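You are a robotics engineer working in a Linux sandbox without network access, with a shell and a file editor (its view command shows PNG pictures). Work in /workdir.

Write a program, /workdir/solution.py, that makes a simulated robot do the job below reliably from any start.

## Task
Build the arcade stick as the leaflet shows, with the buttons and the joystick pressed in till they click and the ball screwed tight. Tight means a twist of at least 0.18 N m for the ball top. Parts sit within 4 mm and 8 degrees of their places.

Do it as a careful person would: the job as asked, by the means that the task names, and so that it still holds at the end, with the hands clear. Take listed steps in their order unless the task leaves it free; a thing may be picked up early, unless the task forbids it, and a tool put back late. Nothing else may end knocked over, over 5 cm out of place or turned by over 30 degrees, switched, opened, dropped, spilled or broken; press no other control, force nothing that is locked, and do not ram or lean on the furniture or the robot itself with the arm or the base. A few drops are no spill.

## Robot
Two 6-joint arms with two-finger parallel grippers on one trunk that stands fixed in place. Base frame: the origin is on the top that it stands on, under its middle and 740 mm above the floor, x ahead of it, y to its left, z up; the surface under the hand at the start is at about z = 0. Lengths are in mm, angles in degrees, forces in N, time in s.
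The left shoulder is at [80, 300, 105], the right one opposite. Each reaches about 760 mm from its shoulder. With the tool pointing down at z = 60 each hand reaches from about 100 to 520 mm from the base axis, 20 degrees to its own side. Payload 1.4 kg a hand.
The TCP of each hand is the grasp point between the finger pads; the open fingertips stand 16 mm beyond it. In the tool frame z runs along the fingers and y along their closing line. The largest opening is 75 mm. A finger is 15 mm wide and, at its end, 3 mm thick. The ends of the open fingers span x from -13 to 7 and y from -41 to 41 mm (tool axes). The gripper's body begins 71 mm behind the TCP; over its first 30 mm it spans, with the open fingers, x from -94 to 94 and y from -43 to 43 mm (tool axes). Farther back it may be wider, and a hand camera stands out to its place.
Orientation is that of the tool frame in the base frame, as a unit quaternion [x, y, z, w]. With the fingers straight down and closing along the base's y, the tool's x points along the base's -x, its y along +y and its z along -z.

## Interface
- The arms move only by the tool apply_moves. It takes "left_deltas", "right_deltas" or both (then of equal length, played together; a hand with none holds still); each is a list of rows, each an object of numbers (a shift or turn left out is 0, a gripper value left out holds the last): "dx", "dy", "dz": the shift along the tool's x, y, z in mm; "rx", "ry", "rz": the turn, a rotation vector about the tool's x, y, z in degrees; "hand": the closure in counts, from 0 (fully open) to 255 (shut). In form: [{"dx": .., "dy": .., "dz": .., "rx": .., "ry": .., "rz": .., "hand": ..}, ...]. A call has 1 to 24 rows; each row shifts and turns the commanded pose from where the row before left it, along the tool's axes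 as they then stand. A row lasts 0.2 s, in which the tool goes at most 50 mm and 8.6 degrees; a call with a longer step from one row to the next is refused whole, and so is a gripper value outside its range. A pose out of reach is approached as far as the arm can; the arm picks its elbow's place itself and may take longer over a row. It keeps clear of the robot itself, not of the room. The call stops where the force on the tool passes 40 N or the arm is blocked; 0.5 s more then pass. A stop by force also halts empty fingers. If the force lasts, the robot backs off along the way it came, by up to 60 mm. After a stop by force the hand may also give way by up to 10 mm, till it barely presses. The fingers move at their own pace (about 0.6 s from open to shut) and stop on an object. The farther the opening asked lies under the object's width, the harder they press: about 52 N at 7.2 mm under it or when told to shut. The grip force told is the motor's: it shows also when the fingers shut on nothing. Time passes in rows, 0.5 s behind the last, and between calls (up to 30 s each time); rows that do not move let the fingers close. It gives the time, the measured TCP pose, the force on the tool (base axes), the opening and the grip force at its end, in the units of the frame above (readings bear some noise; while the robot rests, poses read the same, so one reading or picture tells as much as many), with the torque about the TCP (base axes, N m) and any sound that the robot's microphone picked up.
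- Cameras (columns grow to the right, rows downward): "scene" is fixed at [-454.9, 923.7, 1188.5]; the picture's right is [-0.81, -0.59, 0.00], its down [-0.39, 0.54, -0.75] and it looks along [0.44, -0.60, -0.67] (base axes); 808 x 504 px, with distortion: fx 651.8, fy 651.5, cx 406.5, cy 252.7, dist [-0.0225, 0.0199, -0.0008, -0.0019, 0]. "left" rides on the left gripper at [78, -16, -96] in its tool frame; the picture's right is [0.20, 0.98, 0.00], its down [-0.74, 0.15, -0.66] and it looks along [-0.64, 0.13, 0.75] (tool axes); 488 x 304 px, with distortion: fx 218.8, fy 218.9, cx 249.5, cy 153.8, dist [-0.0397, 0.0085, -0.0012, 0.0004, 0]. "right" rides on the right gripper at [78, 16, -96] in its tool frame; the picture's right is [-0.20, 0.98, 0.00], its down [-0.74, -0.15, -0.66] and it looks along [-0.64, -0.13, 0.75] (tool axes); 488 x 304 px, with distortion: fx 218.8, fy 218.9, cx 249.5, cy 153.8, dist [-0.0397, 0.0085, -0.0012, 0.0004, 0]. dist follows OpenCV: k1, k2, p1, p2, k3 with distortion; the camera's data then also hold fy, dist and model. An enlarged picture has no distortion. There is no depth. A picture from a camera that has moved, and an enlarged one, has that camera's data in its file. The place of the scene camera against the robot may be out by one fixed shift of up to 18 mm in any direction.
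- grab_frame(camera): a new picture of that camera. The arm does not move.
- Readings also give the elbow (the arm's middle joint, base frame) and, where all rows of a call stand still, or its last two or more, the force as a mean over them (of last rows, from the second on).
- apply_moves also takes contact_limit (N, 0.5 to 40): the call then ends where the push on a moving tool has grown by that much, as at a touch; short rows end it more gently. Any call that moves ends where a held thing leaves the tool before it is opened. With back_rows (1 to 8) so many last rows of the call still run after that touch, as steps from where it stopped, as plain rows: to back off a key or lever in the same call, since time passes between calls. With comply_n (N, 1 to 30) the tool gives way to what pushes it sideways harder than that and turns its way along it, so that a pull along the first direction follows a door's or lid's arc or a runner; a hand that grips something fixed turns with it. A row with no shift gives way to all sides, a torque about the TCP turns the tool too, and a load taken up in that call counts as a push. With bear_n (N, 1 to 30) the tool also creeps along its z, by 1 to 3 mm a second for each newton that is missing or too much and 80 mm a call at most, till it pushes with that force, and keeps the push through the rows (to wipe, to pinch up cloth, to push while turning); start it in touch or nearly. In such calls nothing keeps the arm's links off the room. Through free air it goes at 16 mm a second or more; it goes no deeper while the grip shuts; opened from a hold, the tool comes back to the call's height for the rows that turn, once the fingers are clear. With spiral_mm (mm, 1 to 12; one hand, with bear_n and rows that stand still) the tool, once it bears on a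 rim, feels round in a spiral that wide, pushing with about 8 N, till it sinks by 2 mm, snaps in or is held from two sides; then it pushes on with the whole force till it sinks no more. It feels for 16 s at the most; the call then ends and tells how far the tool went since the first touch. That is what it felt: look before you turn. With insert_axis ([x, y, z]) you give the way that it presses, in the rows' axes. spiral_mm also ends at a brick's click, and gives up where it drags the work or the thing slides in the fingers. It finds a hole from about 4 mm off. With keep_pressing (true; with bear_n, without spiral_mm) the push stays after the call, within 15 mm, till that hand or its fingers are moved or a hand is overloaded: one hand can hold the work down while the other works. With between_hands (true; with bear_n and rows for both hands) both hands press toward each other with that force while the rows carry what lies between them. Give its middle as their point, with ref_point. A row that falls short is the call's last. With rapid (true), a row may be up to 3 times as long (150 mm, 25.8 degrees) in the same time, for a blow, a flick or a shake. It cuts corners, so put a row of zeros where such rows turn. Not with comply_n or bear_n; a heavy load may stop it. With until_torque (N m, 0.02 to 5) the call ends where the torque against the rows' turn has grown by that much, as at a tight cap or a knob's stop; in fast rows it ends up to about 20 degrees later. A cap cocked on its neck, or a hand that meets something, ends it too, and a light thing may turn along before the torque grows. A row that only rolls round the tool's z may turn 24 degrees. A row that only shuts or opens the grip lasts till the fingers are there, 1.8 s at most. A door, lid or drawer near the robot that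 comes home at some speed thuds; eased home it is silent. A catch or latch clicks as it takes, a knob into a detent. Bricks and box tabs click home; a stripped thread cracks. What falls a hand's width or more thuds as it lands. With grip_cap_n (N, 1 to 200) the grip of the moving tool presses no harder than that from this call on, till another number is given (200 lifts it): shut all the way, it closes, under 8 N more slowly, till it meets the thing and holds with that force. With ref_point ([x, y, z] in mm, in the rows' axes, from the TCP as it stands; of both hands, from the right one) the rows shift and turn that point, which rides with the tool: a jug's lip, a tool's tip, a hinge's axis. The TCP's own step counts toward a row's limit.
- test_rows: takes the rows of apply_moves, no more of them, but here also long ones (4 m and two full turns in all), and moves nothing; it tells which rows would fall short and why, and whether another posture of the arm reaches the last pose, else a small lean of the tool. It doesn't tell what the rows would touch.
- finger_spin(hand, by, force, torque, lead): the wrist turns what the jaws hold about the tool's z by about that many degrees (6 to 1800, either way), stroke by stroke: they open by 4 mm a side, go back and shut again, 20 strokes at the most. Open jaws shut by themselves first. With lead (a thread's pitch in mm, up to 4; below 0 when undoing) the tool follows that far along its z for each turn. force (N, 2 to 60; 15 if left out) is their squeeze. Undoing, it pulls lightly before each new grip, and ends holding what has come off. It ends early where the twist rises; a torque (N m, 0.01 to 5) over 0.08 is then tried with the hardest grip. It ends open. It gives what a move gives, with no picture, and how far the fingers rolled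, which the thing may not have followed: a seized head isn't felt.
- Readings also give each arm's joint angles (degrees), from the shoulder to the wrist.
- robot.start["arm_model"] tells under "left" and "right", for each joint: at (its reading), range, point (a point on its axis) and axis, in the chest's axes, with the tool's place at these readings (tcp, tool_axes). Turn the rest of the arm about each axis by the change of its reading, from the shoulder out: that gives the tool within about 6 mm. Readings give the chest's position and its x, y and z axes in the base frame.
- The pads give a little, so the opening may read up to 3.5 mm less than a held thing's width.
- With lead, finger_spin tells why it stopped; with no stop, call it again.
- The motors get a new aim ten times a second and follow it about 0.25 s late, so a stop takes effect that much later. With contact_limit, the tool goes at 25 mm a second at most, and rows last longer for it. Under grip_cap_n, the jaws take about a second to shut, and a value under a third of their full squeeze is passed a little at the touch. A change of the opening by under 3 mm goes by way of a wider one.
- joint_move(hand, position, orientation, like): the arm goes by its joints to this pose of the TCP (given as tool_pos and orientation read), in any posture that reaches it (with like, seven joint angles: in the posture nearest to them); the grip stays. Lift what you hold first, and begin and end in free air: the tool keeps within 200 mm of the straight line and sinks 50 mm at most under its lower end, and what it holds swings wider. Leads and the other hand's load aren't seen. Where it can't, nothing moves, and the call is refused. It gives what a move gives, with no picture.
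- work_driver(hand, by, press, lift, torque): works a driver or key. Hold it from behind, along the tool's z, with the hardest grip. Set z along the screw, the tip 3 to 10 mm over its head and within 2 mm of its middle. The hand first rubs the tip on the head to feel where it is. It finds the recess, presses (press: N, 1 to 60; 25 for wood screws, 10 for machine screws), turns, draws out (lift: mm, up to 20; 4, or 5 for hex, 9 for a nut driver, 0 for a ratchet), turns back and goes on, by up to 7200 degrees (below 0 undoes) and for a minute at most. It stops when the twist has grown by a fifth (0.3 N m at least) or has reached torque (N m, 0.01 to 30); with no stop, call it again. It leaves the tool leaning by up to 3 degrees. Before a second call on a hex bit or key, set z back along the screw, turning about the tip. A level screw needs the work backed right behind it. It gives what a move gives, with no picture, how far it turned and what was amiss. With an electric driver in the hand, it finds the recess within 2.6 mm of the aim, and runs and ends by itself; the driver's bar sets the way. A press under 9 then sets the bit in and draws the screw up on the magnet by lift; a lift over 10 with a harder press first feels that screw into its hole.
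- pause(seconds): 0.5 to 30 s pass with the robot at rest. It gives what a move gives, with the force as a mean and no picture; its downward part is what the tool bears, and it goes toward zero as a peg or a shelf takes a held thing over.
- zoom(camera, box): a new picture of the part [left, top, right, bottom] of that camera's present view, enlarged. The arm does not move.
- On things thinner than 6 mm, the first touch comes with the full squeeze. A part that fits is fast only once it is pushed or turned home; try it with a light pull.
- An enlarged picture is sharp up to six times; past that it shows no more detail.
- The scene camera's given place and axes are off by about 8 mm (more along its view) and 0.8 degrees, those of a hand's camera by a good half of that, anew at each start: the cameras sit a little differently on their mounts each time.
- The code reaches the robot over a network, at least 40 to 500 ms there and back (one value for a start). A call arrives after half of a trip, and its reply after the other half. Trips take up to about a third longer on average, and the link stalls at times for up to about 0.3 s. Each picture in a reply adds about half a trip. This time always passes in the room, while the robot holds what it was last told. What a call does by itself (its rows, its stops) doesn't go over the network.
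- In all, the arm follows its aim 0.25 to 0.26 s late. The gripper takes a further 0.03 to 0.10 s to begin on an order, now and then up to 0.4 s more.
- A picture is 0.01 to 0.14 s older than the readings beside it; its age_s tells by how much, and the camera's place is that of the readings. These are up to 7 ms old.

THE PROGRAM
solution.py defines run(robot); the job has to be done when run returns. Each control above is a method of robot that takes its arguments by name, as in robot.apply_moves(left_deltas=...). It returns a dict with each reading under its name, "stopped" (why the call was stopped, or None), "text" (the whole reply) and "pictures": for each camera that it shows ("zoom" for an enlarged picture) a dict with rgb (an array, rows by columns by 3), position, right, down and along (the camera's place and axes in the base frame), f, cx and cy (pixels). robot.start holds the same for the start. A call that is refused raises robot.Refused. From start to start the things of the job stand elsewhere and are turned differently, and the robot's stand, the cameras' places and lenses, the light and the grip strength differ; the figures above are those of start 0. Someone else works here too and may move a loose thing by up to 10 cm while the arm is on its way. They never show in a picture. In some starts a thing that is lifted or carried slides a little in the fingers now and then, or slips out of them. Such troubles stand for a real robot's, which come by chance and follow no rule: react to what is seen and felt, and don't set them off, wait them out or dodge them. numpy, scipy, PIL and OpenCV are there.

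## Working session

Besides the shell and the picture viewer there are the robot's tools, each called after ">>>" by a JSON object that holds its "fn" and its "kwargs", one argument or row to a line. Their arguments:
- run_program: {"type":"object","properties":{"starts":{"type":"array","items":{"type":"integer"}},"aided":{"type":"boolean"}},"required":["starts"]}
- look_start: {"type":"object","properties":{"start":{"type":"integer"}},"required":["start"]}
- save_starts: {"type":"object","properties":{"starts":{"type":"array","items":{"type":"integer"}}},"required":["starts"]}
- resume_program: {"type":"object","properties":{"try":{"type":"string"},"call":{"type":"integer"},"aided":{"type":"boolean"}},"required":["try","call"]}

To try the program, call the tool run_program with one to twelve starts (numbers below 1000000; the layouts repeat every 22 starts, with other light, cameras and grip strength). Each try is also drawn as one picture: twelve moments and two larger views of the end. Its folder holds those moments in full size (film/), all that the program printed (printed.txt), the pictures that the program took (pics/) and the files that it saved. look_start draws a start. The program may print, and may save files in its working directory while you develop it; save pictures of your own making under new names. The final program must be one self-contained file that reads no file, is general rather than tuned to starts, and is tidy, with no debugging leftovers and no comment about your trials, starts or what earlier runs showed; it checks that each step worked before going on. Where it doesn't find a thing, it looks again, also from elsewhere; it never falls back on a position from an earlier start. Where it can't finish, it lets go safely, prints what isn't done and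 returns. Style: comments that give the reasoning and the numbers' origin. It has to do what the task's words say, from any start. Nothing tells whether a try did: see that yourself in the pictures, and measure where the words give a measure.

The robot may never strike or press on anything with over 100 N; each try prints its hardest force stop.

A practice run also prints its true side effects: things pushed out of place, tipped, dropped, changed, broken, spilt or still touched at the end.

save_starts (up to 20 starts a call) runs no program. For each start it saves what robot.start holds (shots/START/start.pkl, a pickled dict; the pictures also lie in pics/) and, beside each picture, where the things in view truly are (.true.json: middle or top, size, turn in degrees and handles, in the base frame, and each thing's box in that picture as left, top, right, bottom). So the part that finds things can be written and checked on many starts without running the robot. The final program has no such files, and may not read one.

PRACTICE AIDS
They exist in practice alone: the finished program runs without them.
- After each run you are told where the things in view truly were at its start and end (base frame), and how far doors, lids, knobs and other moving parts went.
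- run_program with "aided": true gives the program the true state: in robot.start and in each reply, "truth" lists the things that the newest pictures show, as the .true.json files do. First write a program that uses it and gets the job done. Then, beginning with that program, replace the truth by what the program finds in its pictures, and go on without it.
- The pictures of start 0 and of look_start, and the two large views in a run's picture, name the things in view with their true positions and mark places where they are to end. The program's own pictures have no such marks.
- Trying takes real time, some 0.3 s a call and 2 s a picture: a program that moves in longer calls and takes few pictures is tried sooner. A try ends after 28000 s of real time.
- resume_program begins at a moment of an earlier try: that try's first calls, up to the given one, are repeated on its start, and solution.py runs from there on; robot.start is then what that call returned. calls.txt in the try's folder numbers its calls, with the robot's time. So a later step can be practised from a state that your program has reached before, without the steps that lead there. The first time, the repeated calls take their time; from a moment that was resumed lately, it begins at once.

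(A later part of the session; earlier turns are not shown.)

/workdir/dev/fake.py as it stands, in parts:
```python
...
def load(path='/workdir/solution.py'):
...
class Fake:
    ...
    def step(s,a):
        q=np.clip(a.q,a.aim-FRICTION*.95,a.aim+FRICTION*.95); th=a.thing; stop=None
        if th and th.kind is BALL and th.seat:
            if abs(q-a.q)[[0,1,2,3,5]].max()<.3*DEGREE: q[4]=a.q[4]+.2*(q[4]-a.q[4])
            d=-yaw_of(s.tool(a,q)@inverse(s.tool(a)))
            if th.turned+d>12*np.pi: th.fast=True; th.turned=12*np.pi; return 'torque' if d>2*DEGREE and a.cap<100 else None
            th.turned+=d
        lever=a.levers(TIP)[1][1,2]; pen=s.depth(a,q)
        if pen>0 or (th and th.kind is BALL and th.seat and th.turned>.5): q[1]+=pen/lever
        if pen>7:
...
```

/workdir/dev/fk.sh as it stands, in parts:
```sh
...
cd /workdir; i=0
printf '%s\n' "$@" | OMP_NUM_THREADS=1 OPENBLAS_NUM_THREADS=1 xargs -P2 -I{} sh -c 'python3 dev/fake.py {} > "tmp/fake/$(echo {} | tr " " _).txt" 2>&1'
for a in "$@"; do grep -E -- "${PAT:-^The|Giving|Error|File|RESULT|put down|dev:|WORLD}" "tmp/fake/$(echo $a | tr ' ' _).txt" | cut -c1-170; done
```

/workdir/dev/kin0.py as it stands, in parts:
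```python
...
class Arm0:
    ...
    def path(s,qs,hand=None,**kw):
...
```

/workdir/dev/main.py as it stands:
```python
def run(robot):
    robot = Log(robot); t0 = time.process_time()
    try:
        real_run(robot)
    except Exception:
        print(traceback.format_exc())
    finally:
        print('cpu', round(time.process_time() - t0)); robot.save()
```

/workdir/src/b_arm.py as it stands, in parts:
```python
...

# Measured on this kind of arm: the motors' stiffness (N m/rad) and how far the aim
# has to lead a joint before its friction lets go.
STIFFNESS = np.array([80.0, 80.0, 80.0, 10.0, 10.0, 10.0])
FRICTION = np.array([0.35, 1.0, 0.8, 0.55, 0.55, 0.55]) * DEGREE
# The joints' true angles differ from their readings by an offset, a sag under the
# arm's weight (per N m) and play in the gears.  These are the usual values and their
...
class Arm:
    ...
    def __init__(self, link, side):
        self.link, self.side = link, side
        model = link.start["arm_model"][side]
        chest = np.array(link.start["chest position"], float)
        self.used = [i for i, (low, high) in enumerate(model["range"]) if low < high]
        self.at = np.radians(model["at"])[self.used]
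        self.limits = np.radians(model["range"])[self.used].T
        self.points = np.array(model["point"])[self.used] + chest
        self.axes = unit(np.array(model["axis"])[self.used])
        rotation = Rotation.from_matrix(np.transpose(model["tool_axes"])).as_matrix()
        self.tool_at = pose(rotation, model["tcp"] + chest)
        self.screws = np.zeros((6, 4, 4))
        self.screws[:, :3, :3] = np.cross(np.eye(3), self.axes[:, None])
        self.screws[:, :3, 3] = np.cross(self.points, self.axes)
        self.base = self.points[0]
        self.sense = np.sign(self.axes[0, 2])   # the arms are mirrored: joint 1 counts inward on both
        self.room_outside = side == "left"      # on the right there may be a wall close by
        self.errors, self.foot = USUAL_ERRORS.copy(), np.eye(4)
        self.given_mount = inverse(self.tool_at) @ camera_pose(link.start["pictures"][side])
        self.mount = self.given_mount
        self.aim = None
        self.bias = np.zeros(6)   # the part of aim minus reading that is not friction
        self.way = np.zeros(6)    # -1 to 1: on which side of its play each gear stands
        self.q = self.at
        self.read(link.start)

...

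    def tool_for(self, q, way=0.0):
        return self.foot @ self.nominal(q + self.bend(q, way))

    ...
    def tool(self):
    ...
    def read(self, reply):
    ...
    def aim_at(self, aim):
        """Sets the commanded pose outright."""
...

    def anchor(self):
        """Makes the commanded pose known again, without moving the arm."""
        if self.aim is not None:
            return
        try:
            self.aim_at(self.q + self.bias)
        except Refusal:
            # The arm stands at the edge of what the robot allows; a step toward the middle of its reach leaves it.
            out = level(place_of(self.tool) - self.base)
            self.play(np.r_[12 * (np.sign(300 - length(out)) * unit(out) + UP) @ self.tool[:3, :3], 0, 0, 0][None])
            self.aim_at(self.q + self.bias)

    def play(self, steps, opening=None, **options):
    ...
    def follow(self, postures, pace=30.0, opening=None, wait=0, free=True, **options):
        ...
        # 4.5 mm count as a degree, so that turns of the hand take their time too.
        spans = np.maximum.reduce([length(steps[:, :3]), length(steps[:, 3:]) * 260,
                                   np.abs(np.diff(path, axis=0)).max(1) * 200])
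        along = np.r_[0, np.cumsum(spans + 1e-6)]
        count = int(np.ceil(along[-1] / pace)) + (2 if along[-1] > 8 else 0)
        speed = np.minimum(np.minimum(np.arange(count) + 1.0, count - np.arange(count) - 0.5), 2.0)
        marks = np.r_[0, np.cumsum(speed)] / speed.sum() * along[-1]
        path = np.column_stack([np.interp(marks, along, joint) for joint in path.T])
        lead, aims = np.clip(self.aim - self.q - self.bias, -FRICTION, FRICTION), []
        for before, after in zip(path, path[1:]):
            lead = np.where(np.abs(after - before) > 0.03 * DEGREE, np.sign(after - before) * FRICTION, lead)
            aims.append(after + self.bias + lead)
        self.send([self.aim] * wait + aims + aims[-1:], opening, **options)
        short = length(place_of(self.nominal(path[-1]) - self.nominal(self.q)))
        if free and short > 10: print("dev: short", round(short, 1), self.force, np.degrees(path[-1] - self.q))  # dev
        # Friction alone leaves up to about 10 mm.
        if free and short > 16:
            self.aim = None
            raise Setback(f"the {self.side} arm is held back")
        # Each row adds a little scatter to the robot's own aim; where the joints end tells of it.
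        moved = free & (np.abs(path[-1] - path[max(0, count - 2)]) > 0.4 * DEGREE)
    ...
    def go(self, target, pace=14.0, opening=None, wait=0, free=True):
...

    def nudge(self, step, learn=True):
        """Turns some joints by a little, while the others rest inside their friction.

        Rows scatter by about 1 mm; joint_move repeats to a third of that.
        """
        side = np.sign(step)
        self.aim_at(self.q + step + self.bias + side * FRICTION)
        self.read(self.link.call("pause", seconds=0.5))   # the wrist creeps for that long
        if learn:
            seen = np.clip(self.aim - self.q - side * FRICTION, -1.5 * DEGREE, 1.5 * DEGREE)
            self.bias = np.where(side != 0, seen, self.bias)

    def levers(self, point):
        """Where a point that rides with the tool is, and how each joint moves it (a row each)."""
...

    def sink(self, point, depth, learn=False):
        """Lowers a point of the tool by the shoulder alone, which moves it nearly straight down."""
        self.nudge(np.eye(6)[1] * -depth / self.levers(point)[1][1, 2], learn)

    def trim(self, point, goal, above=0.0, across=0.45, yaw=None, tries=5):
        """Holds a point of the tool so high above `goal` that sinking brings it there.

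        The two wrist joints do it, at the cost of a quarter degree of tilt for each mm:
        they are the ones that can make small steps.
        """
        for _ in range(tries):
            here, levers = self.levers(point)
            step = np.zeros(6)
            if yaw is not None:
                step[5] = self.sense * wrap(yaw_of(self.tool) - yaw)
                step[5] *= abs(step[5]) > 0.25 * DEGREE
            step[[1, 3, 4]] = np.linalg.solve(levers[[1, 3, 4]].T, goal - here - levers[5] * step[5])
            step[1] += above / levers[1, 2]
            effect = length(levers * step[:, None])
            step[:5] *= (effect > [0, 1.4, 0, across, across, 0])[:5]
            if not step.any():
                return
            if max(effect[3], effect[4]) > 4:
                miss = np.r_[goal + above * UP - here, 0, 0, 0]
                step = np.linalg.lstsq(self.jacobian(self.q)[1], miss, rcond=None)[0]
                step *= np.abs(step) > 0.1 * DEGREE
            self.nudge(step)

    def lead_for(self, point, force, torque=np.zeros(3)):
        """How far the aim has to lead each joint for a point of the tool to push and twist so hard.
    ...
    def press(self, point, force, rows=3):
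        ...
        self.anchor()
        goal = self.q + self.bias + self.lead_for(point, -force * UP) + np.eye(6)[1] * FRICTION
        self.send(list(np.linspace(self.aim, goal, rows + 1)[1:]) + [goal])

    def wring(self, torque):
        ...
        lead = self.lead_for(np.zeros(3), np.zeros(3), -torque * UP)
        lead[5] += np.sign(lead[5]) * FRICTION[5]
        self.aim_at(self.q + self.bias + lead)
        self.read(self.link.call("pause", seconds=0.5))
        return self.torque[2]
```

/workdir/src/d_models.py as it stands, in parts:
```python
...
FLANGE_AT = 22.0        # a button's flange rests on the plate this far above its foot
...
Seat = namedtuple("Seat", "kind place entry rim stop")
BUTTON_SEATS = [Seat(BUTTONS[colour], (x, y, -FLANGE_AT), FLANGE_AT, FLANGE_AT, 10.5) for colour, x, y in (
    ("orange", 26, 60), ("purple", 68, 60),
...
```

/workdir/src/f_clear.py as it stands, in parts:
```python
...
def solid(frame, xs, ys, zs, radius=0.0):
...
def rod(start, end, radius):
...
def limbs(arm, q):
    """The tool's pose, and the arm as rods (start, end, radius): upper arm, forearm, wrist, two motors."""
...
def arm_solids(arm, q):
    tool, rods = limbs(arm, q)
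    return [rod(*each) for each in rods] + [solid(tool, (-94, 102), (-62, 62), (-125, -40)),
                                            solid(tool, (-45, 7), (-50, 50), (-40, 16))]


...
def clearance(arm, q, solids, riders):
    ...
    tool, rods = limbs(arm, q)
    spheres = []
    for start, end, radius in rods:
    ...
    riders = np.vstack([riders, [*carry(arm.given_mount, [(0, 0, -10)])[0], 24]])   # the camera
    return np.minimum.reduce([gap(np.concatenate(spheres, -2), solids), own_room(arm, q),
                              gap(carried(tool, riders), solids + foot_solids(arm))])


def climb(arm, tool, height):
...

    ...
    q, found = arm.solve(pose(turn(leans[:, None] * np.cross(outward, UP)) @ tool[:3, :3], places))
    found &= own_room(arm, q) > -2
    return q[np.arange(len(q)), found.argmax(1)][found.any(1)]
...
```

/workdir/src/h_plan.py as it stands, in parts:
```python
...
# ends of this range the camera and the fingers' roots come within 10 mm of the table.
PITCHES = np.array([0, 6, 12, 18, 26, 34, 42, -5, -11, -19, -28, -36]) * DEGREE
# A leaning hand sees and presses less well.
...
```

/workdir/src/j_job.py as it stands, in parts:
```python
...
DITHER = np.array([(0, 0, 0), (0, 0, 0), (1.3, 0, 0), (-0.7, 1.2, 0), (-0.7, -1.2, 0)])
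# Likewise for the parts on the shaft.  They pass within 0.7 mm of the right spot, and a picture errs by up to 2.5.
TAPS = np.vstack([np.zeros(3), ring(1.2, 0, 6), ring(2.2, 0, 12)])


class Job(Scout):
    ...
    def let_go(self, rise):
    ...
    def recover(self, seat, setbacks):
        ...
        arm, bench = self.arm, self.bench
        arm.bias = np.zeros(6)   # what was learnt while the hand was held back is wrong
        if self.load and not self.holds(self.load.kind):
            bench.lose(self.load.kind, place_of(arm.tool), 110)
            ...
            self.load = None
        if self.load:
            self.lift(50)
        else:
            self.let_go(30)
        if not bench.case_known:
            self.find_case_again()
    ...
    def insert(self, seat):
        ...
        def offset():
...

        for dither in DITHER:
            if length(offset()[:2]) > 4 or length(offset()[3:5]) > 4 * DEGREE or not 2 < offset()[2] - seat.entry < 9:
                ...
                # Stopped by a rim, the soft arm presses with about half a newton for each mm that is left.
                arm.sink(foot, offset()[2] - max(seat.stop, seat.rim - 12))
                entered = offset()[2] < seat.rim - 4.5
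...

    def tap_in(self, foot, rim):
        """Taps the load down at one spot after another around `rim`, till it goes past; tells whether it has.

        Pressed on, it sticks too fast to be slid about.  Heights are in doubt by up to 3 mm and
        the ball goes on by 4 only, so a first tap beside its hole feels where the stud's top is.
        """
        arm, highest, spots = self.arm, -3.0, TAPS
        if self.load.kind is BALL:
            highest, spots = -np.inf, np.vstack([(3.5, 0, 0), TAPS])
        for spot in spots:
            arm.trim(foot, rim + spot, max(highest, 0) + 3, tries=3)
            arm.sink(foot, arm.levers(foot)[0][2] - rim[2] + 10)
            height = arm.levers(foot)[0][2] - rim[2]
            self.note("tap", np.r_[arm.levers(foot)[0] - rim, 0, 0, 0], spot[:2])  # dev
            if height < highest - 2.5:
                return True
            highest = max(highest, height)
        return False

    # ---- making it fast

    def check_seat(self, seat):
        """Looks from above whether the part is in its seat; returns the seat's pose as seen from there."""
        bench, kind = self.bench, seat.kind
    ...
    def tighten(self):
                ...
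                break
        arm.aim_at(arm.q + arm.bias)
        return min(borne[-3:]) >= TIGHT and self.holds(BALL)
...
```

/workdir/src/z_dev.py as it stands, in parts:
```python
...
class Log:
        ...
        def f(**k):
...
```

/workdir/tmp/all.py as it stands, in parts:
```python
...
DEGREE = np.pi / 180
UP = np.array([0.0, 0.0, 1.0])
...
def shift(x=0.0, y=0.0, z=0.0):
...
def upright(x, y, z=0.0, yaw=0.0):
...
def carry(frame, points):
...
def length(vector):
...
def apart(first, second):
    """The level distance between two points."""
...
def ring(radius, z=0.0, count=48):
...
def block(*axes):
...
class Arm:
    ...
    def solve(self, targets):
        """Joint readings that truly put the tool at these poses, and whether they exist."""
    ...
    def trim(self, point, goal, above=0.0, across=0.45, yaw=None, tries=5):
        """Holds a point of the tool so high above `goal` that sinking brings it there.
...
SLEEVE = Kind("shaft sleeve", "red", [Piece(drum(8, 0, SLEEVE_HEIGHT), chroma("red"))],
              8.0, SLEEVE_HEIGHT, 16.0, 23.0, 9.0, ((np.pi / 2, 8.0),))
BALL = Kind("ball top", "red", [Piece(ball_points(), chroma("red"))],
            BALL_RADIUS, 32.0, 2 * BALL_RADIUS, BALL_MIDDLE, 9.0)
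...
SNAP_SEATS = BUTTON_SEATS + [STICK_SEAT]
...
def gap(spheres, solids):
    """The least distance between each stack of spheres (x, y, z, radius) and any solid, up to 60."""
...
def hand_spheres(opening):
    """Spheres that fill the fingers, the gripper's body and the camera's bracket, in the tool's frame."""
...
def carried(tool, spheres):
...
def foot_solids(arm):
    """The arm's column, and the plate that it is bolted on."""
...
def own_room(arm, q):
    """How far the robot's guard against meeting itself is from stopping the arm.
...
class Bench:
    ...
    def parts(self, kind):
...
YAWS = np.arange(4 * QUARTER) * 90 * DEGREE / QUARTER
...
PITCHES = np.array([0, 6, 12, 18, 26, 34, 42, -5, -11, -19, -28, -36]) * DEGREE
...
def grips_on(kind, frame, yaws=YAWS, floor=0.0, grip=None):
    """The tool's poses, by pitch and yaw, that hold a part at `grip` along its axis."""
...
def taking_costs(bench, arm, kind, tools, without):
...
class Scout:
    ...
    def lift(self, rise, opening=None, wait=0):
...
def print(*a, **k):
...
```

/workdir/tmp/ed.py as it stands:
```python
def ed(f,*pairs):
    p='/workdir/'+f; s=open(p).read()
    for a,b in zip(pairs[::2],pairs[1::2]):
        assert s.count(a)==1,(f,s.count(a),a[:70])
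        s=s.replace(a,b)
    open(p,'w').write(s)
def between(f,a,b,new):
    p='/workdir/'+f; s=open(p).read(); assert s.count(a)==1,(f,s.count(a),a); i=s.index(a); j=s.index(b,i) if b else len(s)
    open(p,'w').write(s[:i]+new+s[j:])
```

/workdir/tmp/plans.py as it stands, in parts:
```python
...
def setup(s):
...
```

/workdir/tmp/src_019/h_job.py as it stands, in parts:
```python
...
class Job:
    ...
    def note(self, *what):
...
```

```bash
cd /workdir; cat > tmp/q.py <<'EOF'
import pickle,numpy as np
np.set_printoptions(precision=2,suppress=True,linewidth=200)
D=pickle.load(open('/workdir/tmp/fr.pkl','rb'))
MV=np.degrees([d['q']-d['q0'] for d in D]); LAG=np.degrees([d['aim']-d['q'] for d in D]); M=np.array([d['M'] for d in D]); F=np.array([d['F'] for d in D]); A0=np.degrees([d['aim']-d['q0'] for d in D])
RUN=np.array([d['run']+d['side'] for d in D]); I=np.array([d['i'] for d in D])
FR=np.array([.35,.22,.22,.48,.55,.55])+np.array([0,.11,.11,.3,0,0])*abs(M); OFF=-np.array([0,.025,.025,.15,0,0])*M
S=np.sign(A0-OFF); EX=abs(A0-OFF)-FR; RES=S*(LAG-OFF)-FR
ok=np.linalg.norm(F,axis=1)<3.5
for j in (1,3,4):
    print('joint',j)
    e=[-.4,-.2,-.1,0,.1,.2,.3,.45,.6,.9,1.5]
    for lo,hi in zip(e,e[1:]):
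        m=ok&(EX[:,j]>lo)&(EX[:,j]<=hi)&((S[:,j]<0)|(j!=1))
        if m.any(): print('  excess',lo,hi,'n',m.sum(),'moved',np.percentile((S*MV)[m,j],[10,30,50,70,90]))
    idx=np.flatnonzero(ok&((S*MV)[:,j]>.15)&(abs(RES[:,j])<.6)&((S[:,j]<0)|(j!=1)))
    P=[(RES[a,j],RES[b,j],S[a,j]*S[b,j]) for a,b in zip(idx,idx[1:]) if RUN[a]==RUN[b] and I[b]-I[a]<=10]
    P=np.array(P)
    for s in(1,-1):
        p=P[P[:,2]==s]
        if len(p)>4: print('  corr',s,len(p),np.corrcoef(p[:,0],p[:,1])[0,1].round(2),p[:,1].std().round(2))
EOF
python3 tmp/q.py
```

```text
joint 1
  excess -0.4 -0.2 n 12 moved [0.08 0.1  0.13 0.13 0.18]
  excess -0.2 -0.1 n 11 moved [0.   0.01 0.06 0.1  0.12]
  excess -0.1 0 n 7 moved [0.02 0.03 0.11 0.16 0.2 ]
  excess 0 0.1 n 8 moved [0.03 0.05 0.08 0.2  0.26]
  excess 0.1 0.2 n 13 moved [0.03 0.09 0.15 0.23 0.37]
  excess 0.2 0.3 n 11 moved [0.08 0.14 0.19 0.22 0.43]
  excess 0.3 0.45 n 27 moved [0.14 0.24 0.3  0.39 0.5 ]
  excess 0.45 0.6 n 47 moved [0.2  0.28 0.43 0.56 0.67]
  excess 0.6 0.9 n 52 moved [0.39 0.55 0.62 0.76 0.89]
  excess 0.9 1.5 n 20 moved [0.71 0.91 0.98 1.13 1.42]
  corr 1 125 0.1 0.19
joint 3
  excess -0.4 -0.2 n 163 moved [-0.09 -0.02  0.02  0.07  0.2 ]
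  excess -0.2 -0.1 n 21 moved [-0.01  0.02  0.08  0.12  0.27]
  excess -0.1 0 n 23 moved [-0.05 -0.01  0.03  0.12  0.2 ]
  excess 0 0.1 n 32 moved [-0.01  0.05  0.09  0.13  0.28]
  excess 0.1 0.2 n 60 moved [0.03 0.08 0.14 0.2  0.3 ]
  excess 0.2 0.3 n 61 moved [0.   0.14 0.21 0.3  0.4 ]
  excess 0.3 0.45 n 106 moved [0.04 0.16 0.23 0.35 0.51]
  excess 0.45 0.6 n 66 moved [0.13 0.26 0.38 0.48 0.59]
  excess 0.6 0.9 n 34 moved [0.12 0.37 0.55 0.7  0.9 ]
  excess 0.9 1.5 n 4 moved [0.39 0.9  1.11 1.23 1.23]
  corr 1 58 -0.04 0.26
  corr -1 87 -0.2 0.21
joint 4
  excess -0.4 -0.2 n 170 moved [-0.06 -0.02  0.01  0.05  0.11]
  excess -0.2 -0.1 n 11 moved [-0.02 -0.    0.06  0.15  0.22]
  excess -0.1 0 n 12 moved [0.01 0.04 0.12 0.15 0.22]
  excess 0 0.1 n 25 moved [0.01 0.08 0.1  0.14 0.34]
  excess 0.1 0.2 n 42 moved [0.03 0.11 0.16 0.21 0.31]
  excess 0.2 0.3 n 45 moved [0.08 0.19 0.22 0.3  0.38]
  excess 0.3 0.45 n 59 moved [0.11 0.25 0.33 0.44 0.55]
  excess 0.45 0.6 n 62 moved [0.17 0.32 0.45 0.53 0.67]
  excess 0.6 0.9 n 39 moved [0.22 0.48 0.58 0.73 0.85]
  excess 0.9 1.5 n 21 moved [0.33 0.68 0.88 0.99 1.1 ]
  corr 1 77 0.49 0.17
  corr -1 61 0.01 0.2
```

```bash
cd /workdir; cat > tmp/e.py <<'EOF'
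exec(open('/workdir/tmp/ed.py').read())
ed('src/b_arm.py',
'''# Measured on this kind of arm: the motors' stiffness (N m/rad) and how far the aim
# has to lead a joint before its friction lets go.
''','''# Measured on this kind of arm: the motors' stiffness (N m/rad) and how far the aim has to lead
# a joint before its friction lets go.  Each N m of weight on a joint adds friction, and droop.
''',
'FRICTION = np.array([0.35, 1.0, 0.8, 0.55, 0.55, 0.55]) * DEGREE\n',
'''FRICTION = np.array([0.35, 0.24, 0.24, 0.53, 0.58, 0.55]) * DEGREE
LOAD_FRICTION = np.array([0, 0.11, 0.11, 0.3, 0, 0]) * DEGREE
DROOP = np.array([0, 0.025, 0.025, 0.15, 0, 0]) * DEGREE
''',
'        self.bias = np.zeros(6)   # the part of aim minus reading that is not friction\n','',
'''    def tool_for(self, q, way=0.0):''','''    def aim_for(self, q, sides=0.0):
        """The aim that brings joints to q which turn to these sides (-1 or 1), and holds the others (0)."""
        moments = self.moments(q)
        return q + sides * (FRICTION + LOAD_FRICTION * np.abs(moments)) - DROOP * moments

    def tool_for(self, q, way=0.0):''',
'''        try:
            self.aim_at(self.q + self.bias)
''','''        try:
            self.relax()
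''',
'''0, 0, 0][None])
            self.aim_at(self.q + self.bias)
''','''0, 0, 0][None])
            self.relax()
''',
'''    def anchor(self):''','''    def relax(self):
        self.aim_at(self.aim_for(self.q))

    def anchor(self):''',
'''        lead, aims = np.clip(self.aim - self.q - self.bias, -FRICTION, FRICTION), []
        for before, after in zip(path, path[1:]):
            lead = np.where(np.abs(after - before) > 0.03 * DEGREE, np.sign(after - before) * FRICTION, lead)
            aims.append(after + self.bias + lead)
''','''        rest = self.aim_for(self.q)
        sides, aims = np.clip((self.aim - rest) / (self.aim_for(self.q, 1) - rest), -1, 1), []
        for before, after in zip(path, path[1:]):
            sides = np.where(np.abs(after - before) > 0.03 * DEGREE, np.sign(after - before), sides)
            aims.append(self.aim_for(after, sides))
''',
'def nudge(self, step, learn=True):','def nudge(self, step):',
'''        side = np.sign(step)
        self.aim_at(self.q + step + self.bias + side * FRICTION)
''','''        self.aim_at(self.aim_for(self.q + step, np.sign(step)))
''',
'''        if learn:
            seen = np.clip(self.aim - self.q - side * FRICTION, -1.5 * DEGREE, 1.5 * DEGREE)
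            self.bias = np.where(side != 0, seen, self.bias)
''','',
'def sink(self, point, depth, learn=False):','def sink(self, point, depth):',
'self.levers(point)[1][1, 2], learn)','self.levers(point)[1][1, 2])',
'goal = self.q + self.bias + self.lead_for(point, -force * UP) + np.eye(6)[1] * FRICTION','goal = self.aim_for(self.q, np.eye(6)[1]) + self.lead_for(point, -force * UP)',
'''        lead[5] += np.sign(lead[5]) * FRICTION[5]
        self.aim_at(self.q + self.bias + lead)
''','''        self.aim_at(self.aim_for(self.q, np.eye(6)[5] * np.sign(lead)) + lead)
''',
'(effect > [0, 1.4, 0, across, across, 0])','(effect > [0, 2, 0, across, across, 0])')
ed('src/j_job.py',
'        arm.bias = np.zeros(6)   # what was learnt while the hand was held back is wrong\n','',
'arm.aim_at(arm.q + arm.bias)','arm.relax()',
'''        if self.load:
            self.lift(50)
        else:
            self.let_go(30)
''','''        rise = np.clip(150 - arm.tool[2, 3], 0, 50)   # at 150 the hand and its load are above everything
        if self.load:
            self.lift(rise)
        else:
            self.let_go(min(rise, 30))
''')
ed('src/f_clear.py','''    tool, rods = limbs(arm, q)
    return [rod(*each) for each in rods] + [solid(tool, (-94, 102), (-62, 62), (-125, -40)),
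                                            solid(tool, (-45, 7), (-50, 50), (-40, 16))]
''','''    """What the other arm has to keep clear of.  The robot's guard stops it some 70 mm from the upper arm."""
    tool, ((shoulder, elbow, radius), *rods) = limbs(arm, q)
    return [rod(*each) for each in rods] + [
        rod(shoulder + 75 * UP, elbow, radius + 75),
        solid(tool, (-94, 102), (-62, 62), (-125, -40)), solid(tool, (-45, 7), (-50, 50), (-40, 16))]
''')
ed('src/d_models.py','FLANGE_AT, FLANGE_AT, 10.5)','FLANGE_AT, FLANGE_AT, 13.5)')
ed('dev/fake.py','q=np.clip(a.q,a.aim-FRICTION*.95,a.aim+FRICTION*.95);','mo=a.moments(a.aim); fr=FRICTION+LOAD_FRICTION*abs(mo); q=np.clip(a.q,a.aim+DROOP*mo-fr*.95,a.aim+DROOP*mo+fr*.95);')
EOF
python3 tmp/e.py; sed -n '/^class Log/,$p' src/z_dev.py | head -70; sed -n 40,56p dev/fake.py
```

```text
class Log:
    def __init__(s, robot, start=None):
        s.r = robot; s.start = start or robot.start; s.Refused = robot.Refused; s.calls = []; s.t = 0; s.truth = {}; s.base = 0

    def __getattr__(s, n):
        def f(**k):
            try:
                r = getattr(s.r, n)(**k)
            except s.r.Refused as e:
                s.calls.append((n, k, str(e))); raise
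            s.t = r.get('time_s', s.t)
            c = dict(r)
            if 'pictures' in c:
                c['pictures'] = {a: dict(p, rgb=cv2.imencode('.png', np.ascontiguousarray(p['rgb']))[1]) for a, p in c['pictures'].items() if n in ('zoom', 'grab_frame')}
            s.calls.append((n, k, c))
            snd = [l for l in r['text'].split('\n') if not l.startswith(('time_s', 'left_', 'right_', 'chest', 'taken', 'truth')) and 'allow a turn' not in l and 'stops so far' not in l]
            if n not in ('zoom', 'grab_frame') and (snd or r['stopped']):
                print(f'   [{s.base + len(s.calls)}] {n}:', ' | '.join(snd)[:200])
            return r
        return f

    def save(s):
        pickle.dump((s.start, s.calls), open('log.pkl', 'wb'))


def shared(robot):
    g = globals()
    table = {n: g[n] for n in g if isinstance(g[n], type) and g[n].__module__ == Job.__module__}
    table.update({k.name: k for k in KINDS}, robot=robot)
    return table


def dump_state(job, extra=None):
    names = {id(v): k for k, v in shared(job.link.robot).items()}

    class P(pickle.Pickler):
        def persistent_id(s, o):
            return names.get(id(o), 'none' if isinstance(o, View) else None)
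    f = io.BytesIO()
    start = {k: v for k, v in job.link.robot.start.items() if k != 'pictures'}
    start['pictures'] = {k: dict(p, rgb=np.zeros_like(p['rgb']) + 128) for k, p in job.link.robot.start['pictures'].items() if k != 'scene'}
    keep = job.link.start; job.link.start = start
    P(f).dump((start, job, extra, job.link.robot.base + len(job.link.robot.calls)))
    job.link.start = keep
    return zlib.compress(f.getvalue())


def load_state(robot, data):
    table = shared(robot)

    class U(pickle.Unpickler):
        def persistent_load(s, k):
            return table.get(k)
    robot.start, job, extra, robot.base = U(io.BytesIO(zlib.decompress(data))).load()
    return job, extra


def checkpoint(job, name, extra=None):
    n = job.link.robot.base + len(job.link.robot.calls)
    open(f'ck_{n:04d}_{name}.bin', 'wb').write(dump_state(job, extra))


def dev_note(self, what, *a):
    head = f'{self.link.robot.t:6.1f} [{self.link.robot.base + len(self.link.robot.calls)}] {what}'
    if a and isinstance(a[0], View):
        v, f, was = a[:3]
        d = Arm.difference(was, f.pose)
        print(head, '%.2f n %d' % (f.support, f.count), d * [1, 1, 1, 57.3, 57.3, 57.3], *a[3:])
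    elif a and np.shape(a[0]) == (6,):
        print(head, a[0] * [1, 1, 1, 57.3, 57.3, 57.3], *a[1:], 'F', self.arm.force)
        T=s.tool(a,q); th=a.thing
        if th is None:
            tip=carry(T,[TIP])[0]
            for o in s.things:
                if o.seat and o.kind in BUTTON_KINDS and a.opening<5 and apart(tip,place_of(o.frame))<10:
                    return o.frame[2,3]+30-tip[2]
            return -tip[2]
        F=T@a.held; z=F[2,3]; L=inverse(s.case)@F
        if (np.abs(L[:2,3])>CASE_HALF).any(): return max(-carry(F,np.vstack([p.points for p in th.kind.pieces]))[:,2].min(),-carry(T,[TIP])[0,2])
        if th.seat is None:
            seat=s.free_seat(th,F,1.8 if th.kind is not WASHER else 2.6)
            near=s.free_seat(th,F,12)
            if seat and L[2,3]-seat.place[2]<seat.entry: th.seat=seat
            else: return (near.place[2]+near.entry if near else 0)-L[2,3]
        up=L[2,3]-th.seat.place[2]
        if up>th.seat.entry+1 and th.turned<.5: th.seat=None; return -1
        return (6-th.turned/(2*np.pi) if th.kind is BALL else 0 if th.fast else 2)-up
```

```bash
cd /workdir; cat > tmp/e.py <<'EOF'
exec(open('/workdir/tmp/ed.py').read())
s=open('src/j_job.py').read()
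a=s.index('    def tap_in('); b=s.index('    # ---- making it fast')
s=s[:a]+'''    def tap_in(self, foot, rim):
        """Taps the load down wherever it is most likely to go past `rim`, till it does; tells whether it has.

        Pressed on, it sticks too fast to be slid about.  Heights are in doubt by up to 3 mm and
        the ball goes on by 4 only, so a first tap beside its hole feels where the stud's top is.
        """
        arm = self.arm
        play, drop, heights = (1.1, 2.5, []) if self.load.kind is BALL else (0.7, 5, [0])
        chances = np.exp(-(length(NEARBY) / PICTURE_ERROR) ** 2 / 2)
        passes = apart(NEARBY[:, None], NEARBY) < play
        for _ in range(14):
            spot = NEARBY[(passes @ chances).argmax()] if heights else np.array([3.5, 0, 0])
            arm.trim(foot, rim + spot, max(np.median(heights or 0), 0) + 4, tries=3)
            arm.sink(foot, arm.levers(foot)[0][2] - rim[2] + 10)
            landed = arm.levers(foot)[0] - rim
            self.note("tap", np.r_[landed, 0, 0, 0], spot[:2])  # dev
            if heights and landed[2] < np.median(heights) - drop:
                return True
            heights.append(landed[2])
            chances[apart(NEARBY, landed) < play] *= 0.15
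        return False

'''+s[b:]
open('src/j_job.py','w').write(s)
ed('src/j_job.py','''# Likewise for the parts on the shaft.  They pass within 0.7 mm of the right spot, and a picture errs by up to 2.5.
TAPS = np.vstack([np.zeros(3), ring(1.2, 0, 6), ring(2.2, 0, 12)])
''','''# The parts on the shaft pass only within about 1 mm of the right spot, which is looked for among these.
NEARBY, PICTURE_ERROR = block(*[np.arange(-3.5, 3.6, 0.25)] * 2, (0,)), 1.3
''',
'for dither in DITHER:','for dither in DITHER if seat in SNAP_SEATS else DITHER[:2]:',
'offset()[2] - max(seat.stop, seat.rim - 12))','offset()[2] - seat.rim + 8.5)')
ed('src/z_dev.py','''        def f(**k):
            try:''','''        def f(**k):
            if len(s.calls) > 1050: raise RuntimeError('dev: too many calls')
            try:''')
EOF
python3 tmp/e.py; grep -n "seat.stop < seat.rim" src/j_job.py; python3 dev/build.py dev/main.py; (python3 tmp/plans.py 2 3 4 6 12 14 15 21 2>&1 | tail -24) ; dev/fk.sh "6 1" "11 2" 2>&1 | tail -20
```

```text
247:        if seat.stop < seat.rim - 12:
2 l2/5 r3/0 r2/0 r2/0 r2/0 r2/0 r2/0 l5/18 r2/0 r1/0 l2/5 l4/0 l1/6 l1/6 10s
3 l5/19 l4/11 r2/0 r2/0 r1/0 r1/0 r5/12 r2/0 r3/5 l2/0 l7/28 r6/12 r5/26 r4/26 10s
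4 l4/11 l2/0 r1/0 r1/0 r1/0 r1/0 r2/0 r3/5 r2/0 r6/26 l1/0 l4/0 l3/11 - 9s
6 r2/0 r2/0 r2/0 r1/0 r2/0 r2/0 r3/5 r25/0 r2/0 r2/0 r0/0 r4/0 r6/11 r7/34 10s
12 l3/0 l2/0 r1/0 r2/0 r2/0 r1/0 - r2/0 l3/5 - l1/5 l4/0 l2/12 l2/5 8s
14 l5/18 r2/0 r2/0 r2/0 r1/0 r1/0 r2/0 r2/0 r2/0 r1/0 l1/0 - l1/0 l0/0 9s
15 l4/11 r3/0 r2/0 r2/0 r2/0 r2/0 r2/0 r2/0 r2/0 r2/0 l1/0 l5/5 l2/6 l1/6 9s
21 l2/0 l2/0 r2/0 r2/0 r2/0 r3/5 r2/0 r2/0 r2/0 r5/11 l1/0 l4/0 l2/6 l1/0 9s
dev: leaflet [ 528.5 -225.3    0.8] 0.38
The green button: it has not clicked.
The blue button: it has not clicked.
The shaft sleeve: no grip brings the shaft sleeve to its seat.
The shaft sleeve: no grip brings the shaft sleeve to its seat.
The shaft sleeve: no grip brings the shaft sleeve to its seat.
The shaft sleeve: no grip brings the shaft sleeve to its seat.
The shaft sleeve: no grip brings the shaft sleeve to its seat.
The shaft sleeve: no grip brings the shaft sleeve to its seat.
The shaft sleeve: no grip brings the shaft sleeve to its seat.
The shaft sleeve: no grip brings the shaft sleeve to its seat.
Giving up: the shaft sleeve could not be fitted.
RESULT ['6', '1'] t 495 ['shaft sleeve', 'ball top']
dev: leaflet [ 525.5 -142.9    0. ] 0.37
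The arcade stick is built.
RESULT ['11', '2'] t 772 []
```

```bash
cd /workdir; grep -A3 "WORLD\|--- shaft\|dev:" tmp/fake/6_1.txt | tail -8 | cut -c1-150; cat > tmp/q.py <<'EOF'
sys_argv=None
exec(open('/workdir/tmp/plans.py').read().split("if __name__")[0])
np.set_printoptions(precision=0,suppress=True,linewidth=250)
arms,b=setup(6); b.loose=[p for p in b.loose if p.kind in (SLEEVE,BALL)]; b.filled=12
part=b.parts(SLEEVE)[0]
for dx,dy in ((0,0),(-4,0),(0,-4),(-4,-4),(4,4)):
  part.frame=upright(121+dx,-227+dy)
  for arm in arms:
    tools=grips_on(SLEEVE,part.frame); c=taking_costs(b,arm,SLEEVE,tools,part)
    print(dx,dy,arm.side,[(round(p/DEGREE),round(YAWS[r.argmin()]/DEGREE),round(r.min(),1)) for p,r in zip(PITCHES,c) if r.min()<np.inf])
part.frame=upright(117,-231); arm=arms[1]; tools=grips_on(SLEEVE,part.frame)
q,f=arm.solve(np.array([shift(z=r)@tools for r in(0,25)])); H=hand_spheres(30)
cam=np.array([[*carry(arm.given_mount, [(0, 0, -10)])[0], 24]])
for i in (0,1,2,7,8,9):
    k=np.flatnonzero(f.all(0)[i])
    print('pitch',PITCHES[i]/DEGREE,'yaws',YAWS[k]/DEGREE)
    if len(k):
      print('   own',own_room(arm,q[:,i,k]).min(0)); print('   hand',gap(carried(arm.tool_for(q[:,i,k]),H),foot_solids(arm)).min(0));print('   cam',gap(carried(arm.tool_for(q[:,i,k]),cam),foot_solids(arm)).min(0))
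EOF
python3 tmp/q.py
```

```text
dev: leaflet [ 528.5 -225.3    0.8] 0.38
  87.2 [39] --- orange button right 3.9 True [ 457.1 -168.5   15. ] pitch 0 tilt 0
  92.2 [44] seen [-0.3  0.4  0.6] [-0.1  0.2  0.6] 2.4 1.0
  96.6 [46] gripped [ 0.  -0.7 -0.3  0.   0.1 -0. ] 26.0 F [0. 0. 0.]
0 0 left []
0 0 right [(-5, 15, np.float64(26.9)), (-11, 7, np.float64(6.8))]
-4 0 left []
-4 0 right [(-11, 7, np.float64(27.1))]
0 -4 left []
0 -4 right [(-11, 7, np.float64(14.1))]
-4 -4 left []
-4 -4 right []
4 4 left []
4 4 right [(0, 15, np.float64(13.1)), (-5, 15, np.float64(8.4)), (-11, 7, np.float64(1.3))]
pitch 0.0 yaws [  0.   7.  15.  22.  30.  38.  45.  52.  60.  68.  75.  82.  90.  98. 105. 113. 120. 128. 135. 142. 150. 158. 165. 172. 180. 188. 270. 278. 285. 292. 300. 307. 315. 322. 330. 338. 345. 352.]
   own [-21. -15. -10.  -7. -17. -28. -38. -47. -54. -54. -48. -39. -29. -23. -23. -28. -31. -34. -34. -33. -35. -41. -46. -52. -57. -62. -65. -59. -54. -49. -43. -38. -32. -34. -34. -33. -30. -26.]
   hand [  1.  -4.  -9. -13. -16. -19. -20. -21. -20. -17. -14. -11.  -6.  -1.   4.   6.   3.   0.  -2.  -3.  -4.  -7. -11. -17. -24. -30. -34. -27. -20. -13.  -9.  -5.  -4.  -3.  -1.   2.   5.   6.]
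   cam [ 17.   7.  -4. -15. -25. -36. -36. -36. -36. -36. -36. -36. -31. -20. -10.   1.  11.  21.  31.  40.  48.  56.  60.  60.  60.  60.  60.  60.  60.  60.  60.  60.  60.  60.  52.  44.  35.  26.]
pitch 6.0 yaws [  0.   7.  15.  22.  30.  38.  45.  52.  60.  68.  75.  82.  90.  98. 105. 113. 120. 128. 135. 142. 150. 158. 165. 172. 180. 285. 292. 300. 307. 315. 322. 330. 338. 345. 352.]
   own [-27. -22. -16. -11. -17. -29. -42. -54. -62. -60. -49. -37. -24. -24. -29. -33. -35. -36. -35. -33. -37. -41. -46. -50. -54. -52. -48. -43. -39. -35. -34. -36. -36. -34. -31.]
   hand [ -1.  -7. -14. -20. -25. -29. -31. -31. -30. -27. -22. -16. -10.  -4.   2.  -0.  -2.  -3.  -4.  -3.  -4.  -7. -11. -17. -22. -20. -14.  -8.  -6.  -3.  -4.  -3.  -3.  -1.   1.]
   cam [ 21.  10.  -1. -12. -24. -36. -45. -45. -45. -45. -45. -38. -26. -15.  -3.   8.  19.  29.  39.  48.  57.  60.  60.  60.  60.  60.  60.  60.  60.  60.  60.  59.  50.  41.  31.]
pitch 12.0 yaws [  0.   7.  15.  22.  30.  38.  45.  52.  60.  68.  75.  82.  90.  98. 105. 113. 120. 128. 135. 142. 150. 158. 165. 292. 300. 307. 315. 322. 330. 338. 345. 352.]
   own [-32. -27. -22. -17. -22. -29. -43. -58. -71. -60. -46. -31. -25. -30. -34. -37. -38. -37. -35. -35. -38. -41. -44. -45. -42. -39. -36. -33. -36. -38. -37. -35.]
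   hand [ -4.  -9. -17. -25. -32. -37. -41. -42. -39. -34. -28. -20. -13.  -4.  -5.  -6.  -6.  -5.  -4.  -3.  -5.  -7. -12. -13.  -9.  -5.  -4.  -3.  -5.  -6.  -6.  -5.]
   cam [ 25.  14.   3.  -9. -21. -32. -43. -52. -56. -52. -43. -32. -20.  -8.   3.  15.  26.  37.  47.  57.  60.  60.  60.  60.  60.  60.  60.  60.  60.  56.  46.  36.]
pitch -5.0 yaws [  0.   7.  15.  22.  30.  38.  45.  52.  60.  68.  75.  82.  90.  98. 105. 113. 120. 128. 135. 142. 150. 158. 165. 172. 180. 188. 195. 262. 270. 278. 285. 292. 300. 307. 315. 322. 330. 338. 345. 352.]
   own [-15. -10.  -4.  -7. -16. -25. -34. -41. -46. -48. -45. -38. -30. -23. -22. -23. -28. -31. -33. -33. -33. -39. -45. -52. -58. -65. -71. -73. -67. -61. -55. -48. -42. -36. -32. -33. -32. -29. -25. -21.]
   hand [  4.   0.  -3.  -6.  -8. -10. -11. -11. -10.  -9.  -7.  -4.  -1.   2.   6.   6.   6.   4.   1.  -2.  -5.  -7. -12. -17. -24. -32. -39. -43. -35. -27. -19. -14.  -8.  -6.  -3.  -1.   3.   6.   9.   8.]
   cam [ 14.   5.  -5. -15. -25. -29. -29. -29. -29. -29. -29. -29. -29. -24. -14.  -4.   5.  15.  24.  32.  40.  48.  55.  60.  60.  60.  60.  60.  60.  60.  60.  60.  60.  60.  60.  54.  47.  40.  32.  23.]
pitch -11.0 yaws [  0.   7.  15.  22.  30.  38.  45.  52.  60.  68.  75.  82.  90.  98. 105. 113. 120. 128. 135. 142. 150. 158. 165. 172. 180. 188. 195. 262. 270. 278. 285. 292. 300. 307. 315. 322. 330. 338. 345. 352.]
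   own [ -9.  -3.  -2.  -6. -13. -21. -28. -34. -38. -40. -39. -35. -30. -24. -24. -26. -27. -29. -30. -32. -32. -36. -43. -51. -58. -65. -72. -75. -68. -61. -54. -47. -39. -32. -32. -31. -29. -25. -20. -15.]
   hand [  9.   7.   5.   3.   2.   1.   1.   1.   1.   2.   3.   4.   5.   5.   5.   5.   5.   6.   4.   0.  -4.  -8. -10. -17. -23. -32. -41. -45. -36. -26. -20. -13.  -9.  -6.  -2.   3.   6.   8.   9.  10.]
   cam [ 13.   4.  -4. -12. -20. -21. -21. -21. -21. -21. -21. -21. -21. -21. -17.  -9.  -1.   8.  16.  23.  31.  38.  44.  50.  56.  60.  60.  60.  60.  60.  60.  60.  60.  59.  54.  48.  42.  35.  28.  20.]
pitch -19.0 yaws [  0.   7.  15.  22.  30.  38.  45.  52.  60.  68.  75.  82.  90.  98. 105. 113. 120. 128. 135. 142. 150. 158. 165. 172. 180. 188. 195. 270. 278. 285. 292. 300. 307. 315. 322. 330. 338. 345. 352.]
   own [ -1.   2.  -1.  -5.  -9. -14. -19. -24. -27. -29. -30. -29. -27. -24. -25. -27. -30. -33. -36. -39. -40. -40. -40. -47. -55. -63. -70. -66. -59. -51. -43. -35. -33. -32. -29. -25. -20. -14.  -8.]
   hand [ 12.  11.  10.   9.   9.   8.   7.   7.   6.   5.   5.   5.   5.   5.   5.   5.   5.   6.   6.   4.  -1.  -6. -12. -16. -24. -32. -39. -35. -27. -19. -14.  -9.  -3.   2.   6.   9.   9.  10.  11.]
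   cam [ 15.   9.   3.  -3.  -8. -12. -14. -14. -14. -14. -14. -14. -14. -14. -12.  -9.  -4.   2.   8.  13.  19.  25.  30.  35.  40.  45.  49.  60.  60.  58.  56.  53.  49.  45.  41.  36.  31.  26.  20.]
```

```bash
cd /workdir; cat > tmp/e.py <<'EOF'
exec(open('/workdir/tmp/ed.py').read())
ed('src/h_plan.py','42, -5, -11, -19','42, -4, -8, -12, -15, -19')
ed('src/f_clear.py','''    return np.minimum.reduce([gap(np.concatenate(spheres, -2), solids), own_room(arm, q),
''','''    own = own_room(arm, q)   # it has a margin in it, and being stopped by the guard does no harm
    return np.minimum.reduce([gap(np.concatenate(spheres, -2), solids), np.maximum(own, 0.4 * own),
''','found &= own_room(arm, q) > -2','found &= own_room(arm, q) > min(-2, own_room(arm, arm.solve(tool)[0]) - 2)')
EOF
python3 tmp/e.py; sed -i '/^part.frame=upright(117/,$d' tmp/q.py; sed -i 's/round(r.min(),1))/int(r.min()))/' tmp/q.py; python3 tmp/q.py | grep right; python3 dev/build.py dev/main.py; dev/fk.sh "6 1" "3 2" 2>&1 | tail -20
```

```text
0 0 right [(-4, 15, 27), (-8, 7, 19), (-12, 7, 3), (-15, 0, 20)]
-4 0 right [(-4, 15, 25), (-8, 15, 23), (-12, 7, 18), (-15, 7, 15)]
0 -4 right [(-4, 7, 29), (-8, 7, 23), (-12, 7, 8), (-15, 0, 20)]
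-4 -4 right [(-8, 7, 29), (-12, 7, 22), (-15, 7, 16)]
4 4 right [(0, 15, 13), (-4, 15, 9), (-8, 7, 2), (-12, 15, 2), (-15, 22, 21), (-28, 45, 28)]
dev: leaflet [ 528.5 -225.3    0.8] 0.38
The arcade stick is built.
RESULT ['6', '1'] t 729 []
dev: leaflet [525.5 -79.2   0.8] 0.37
The arcade stick is built.
RESULT ['3', '2'] t 849 []
```

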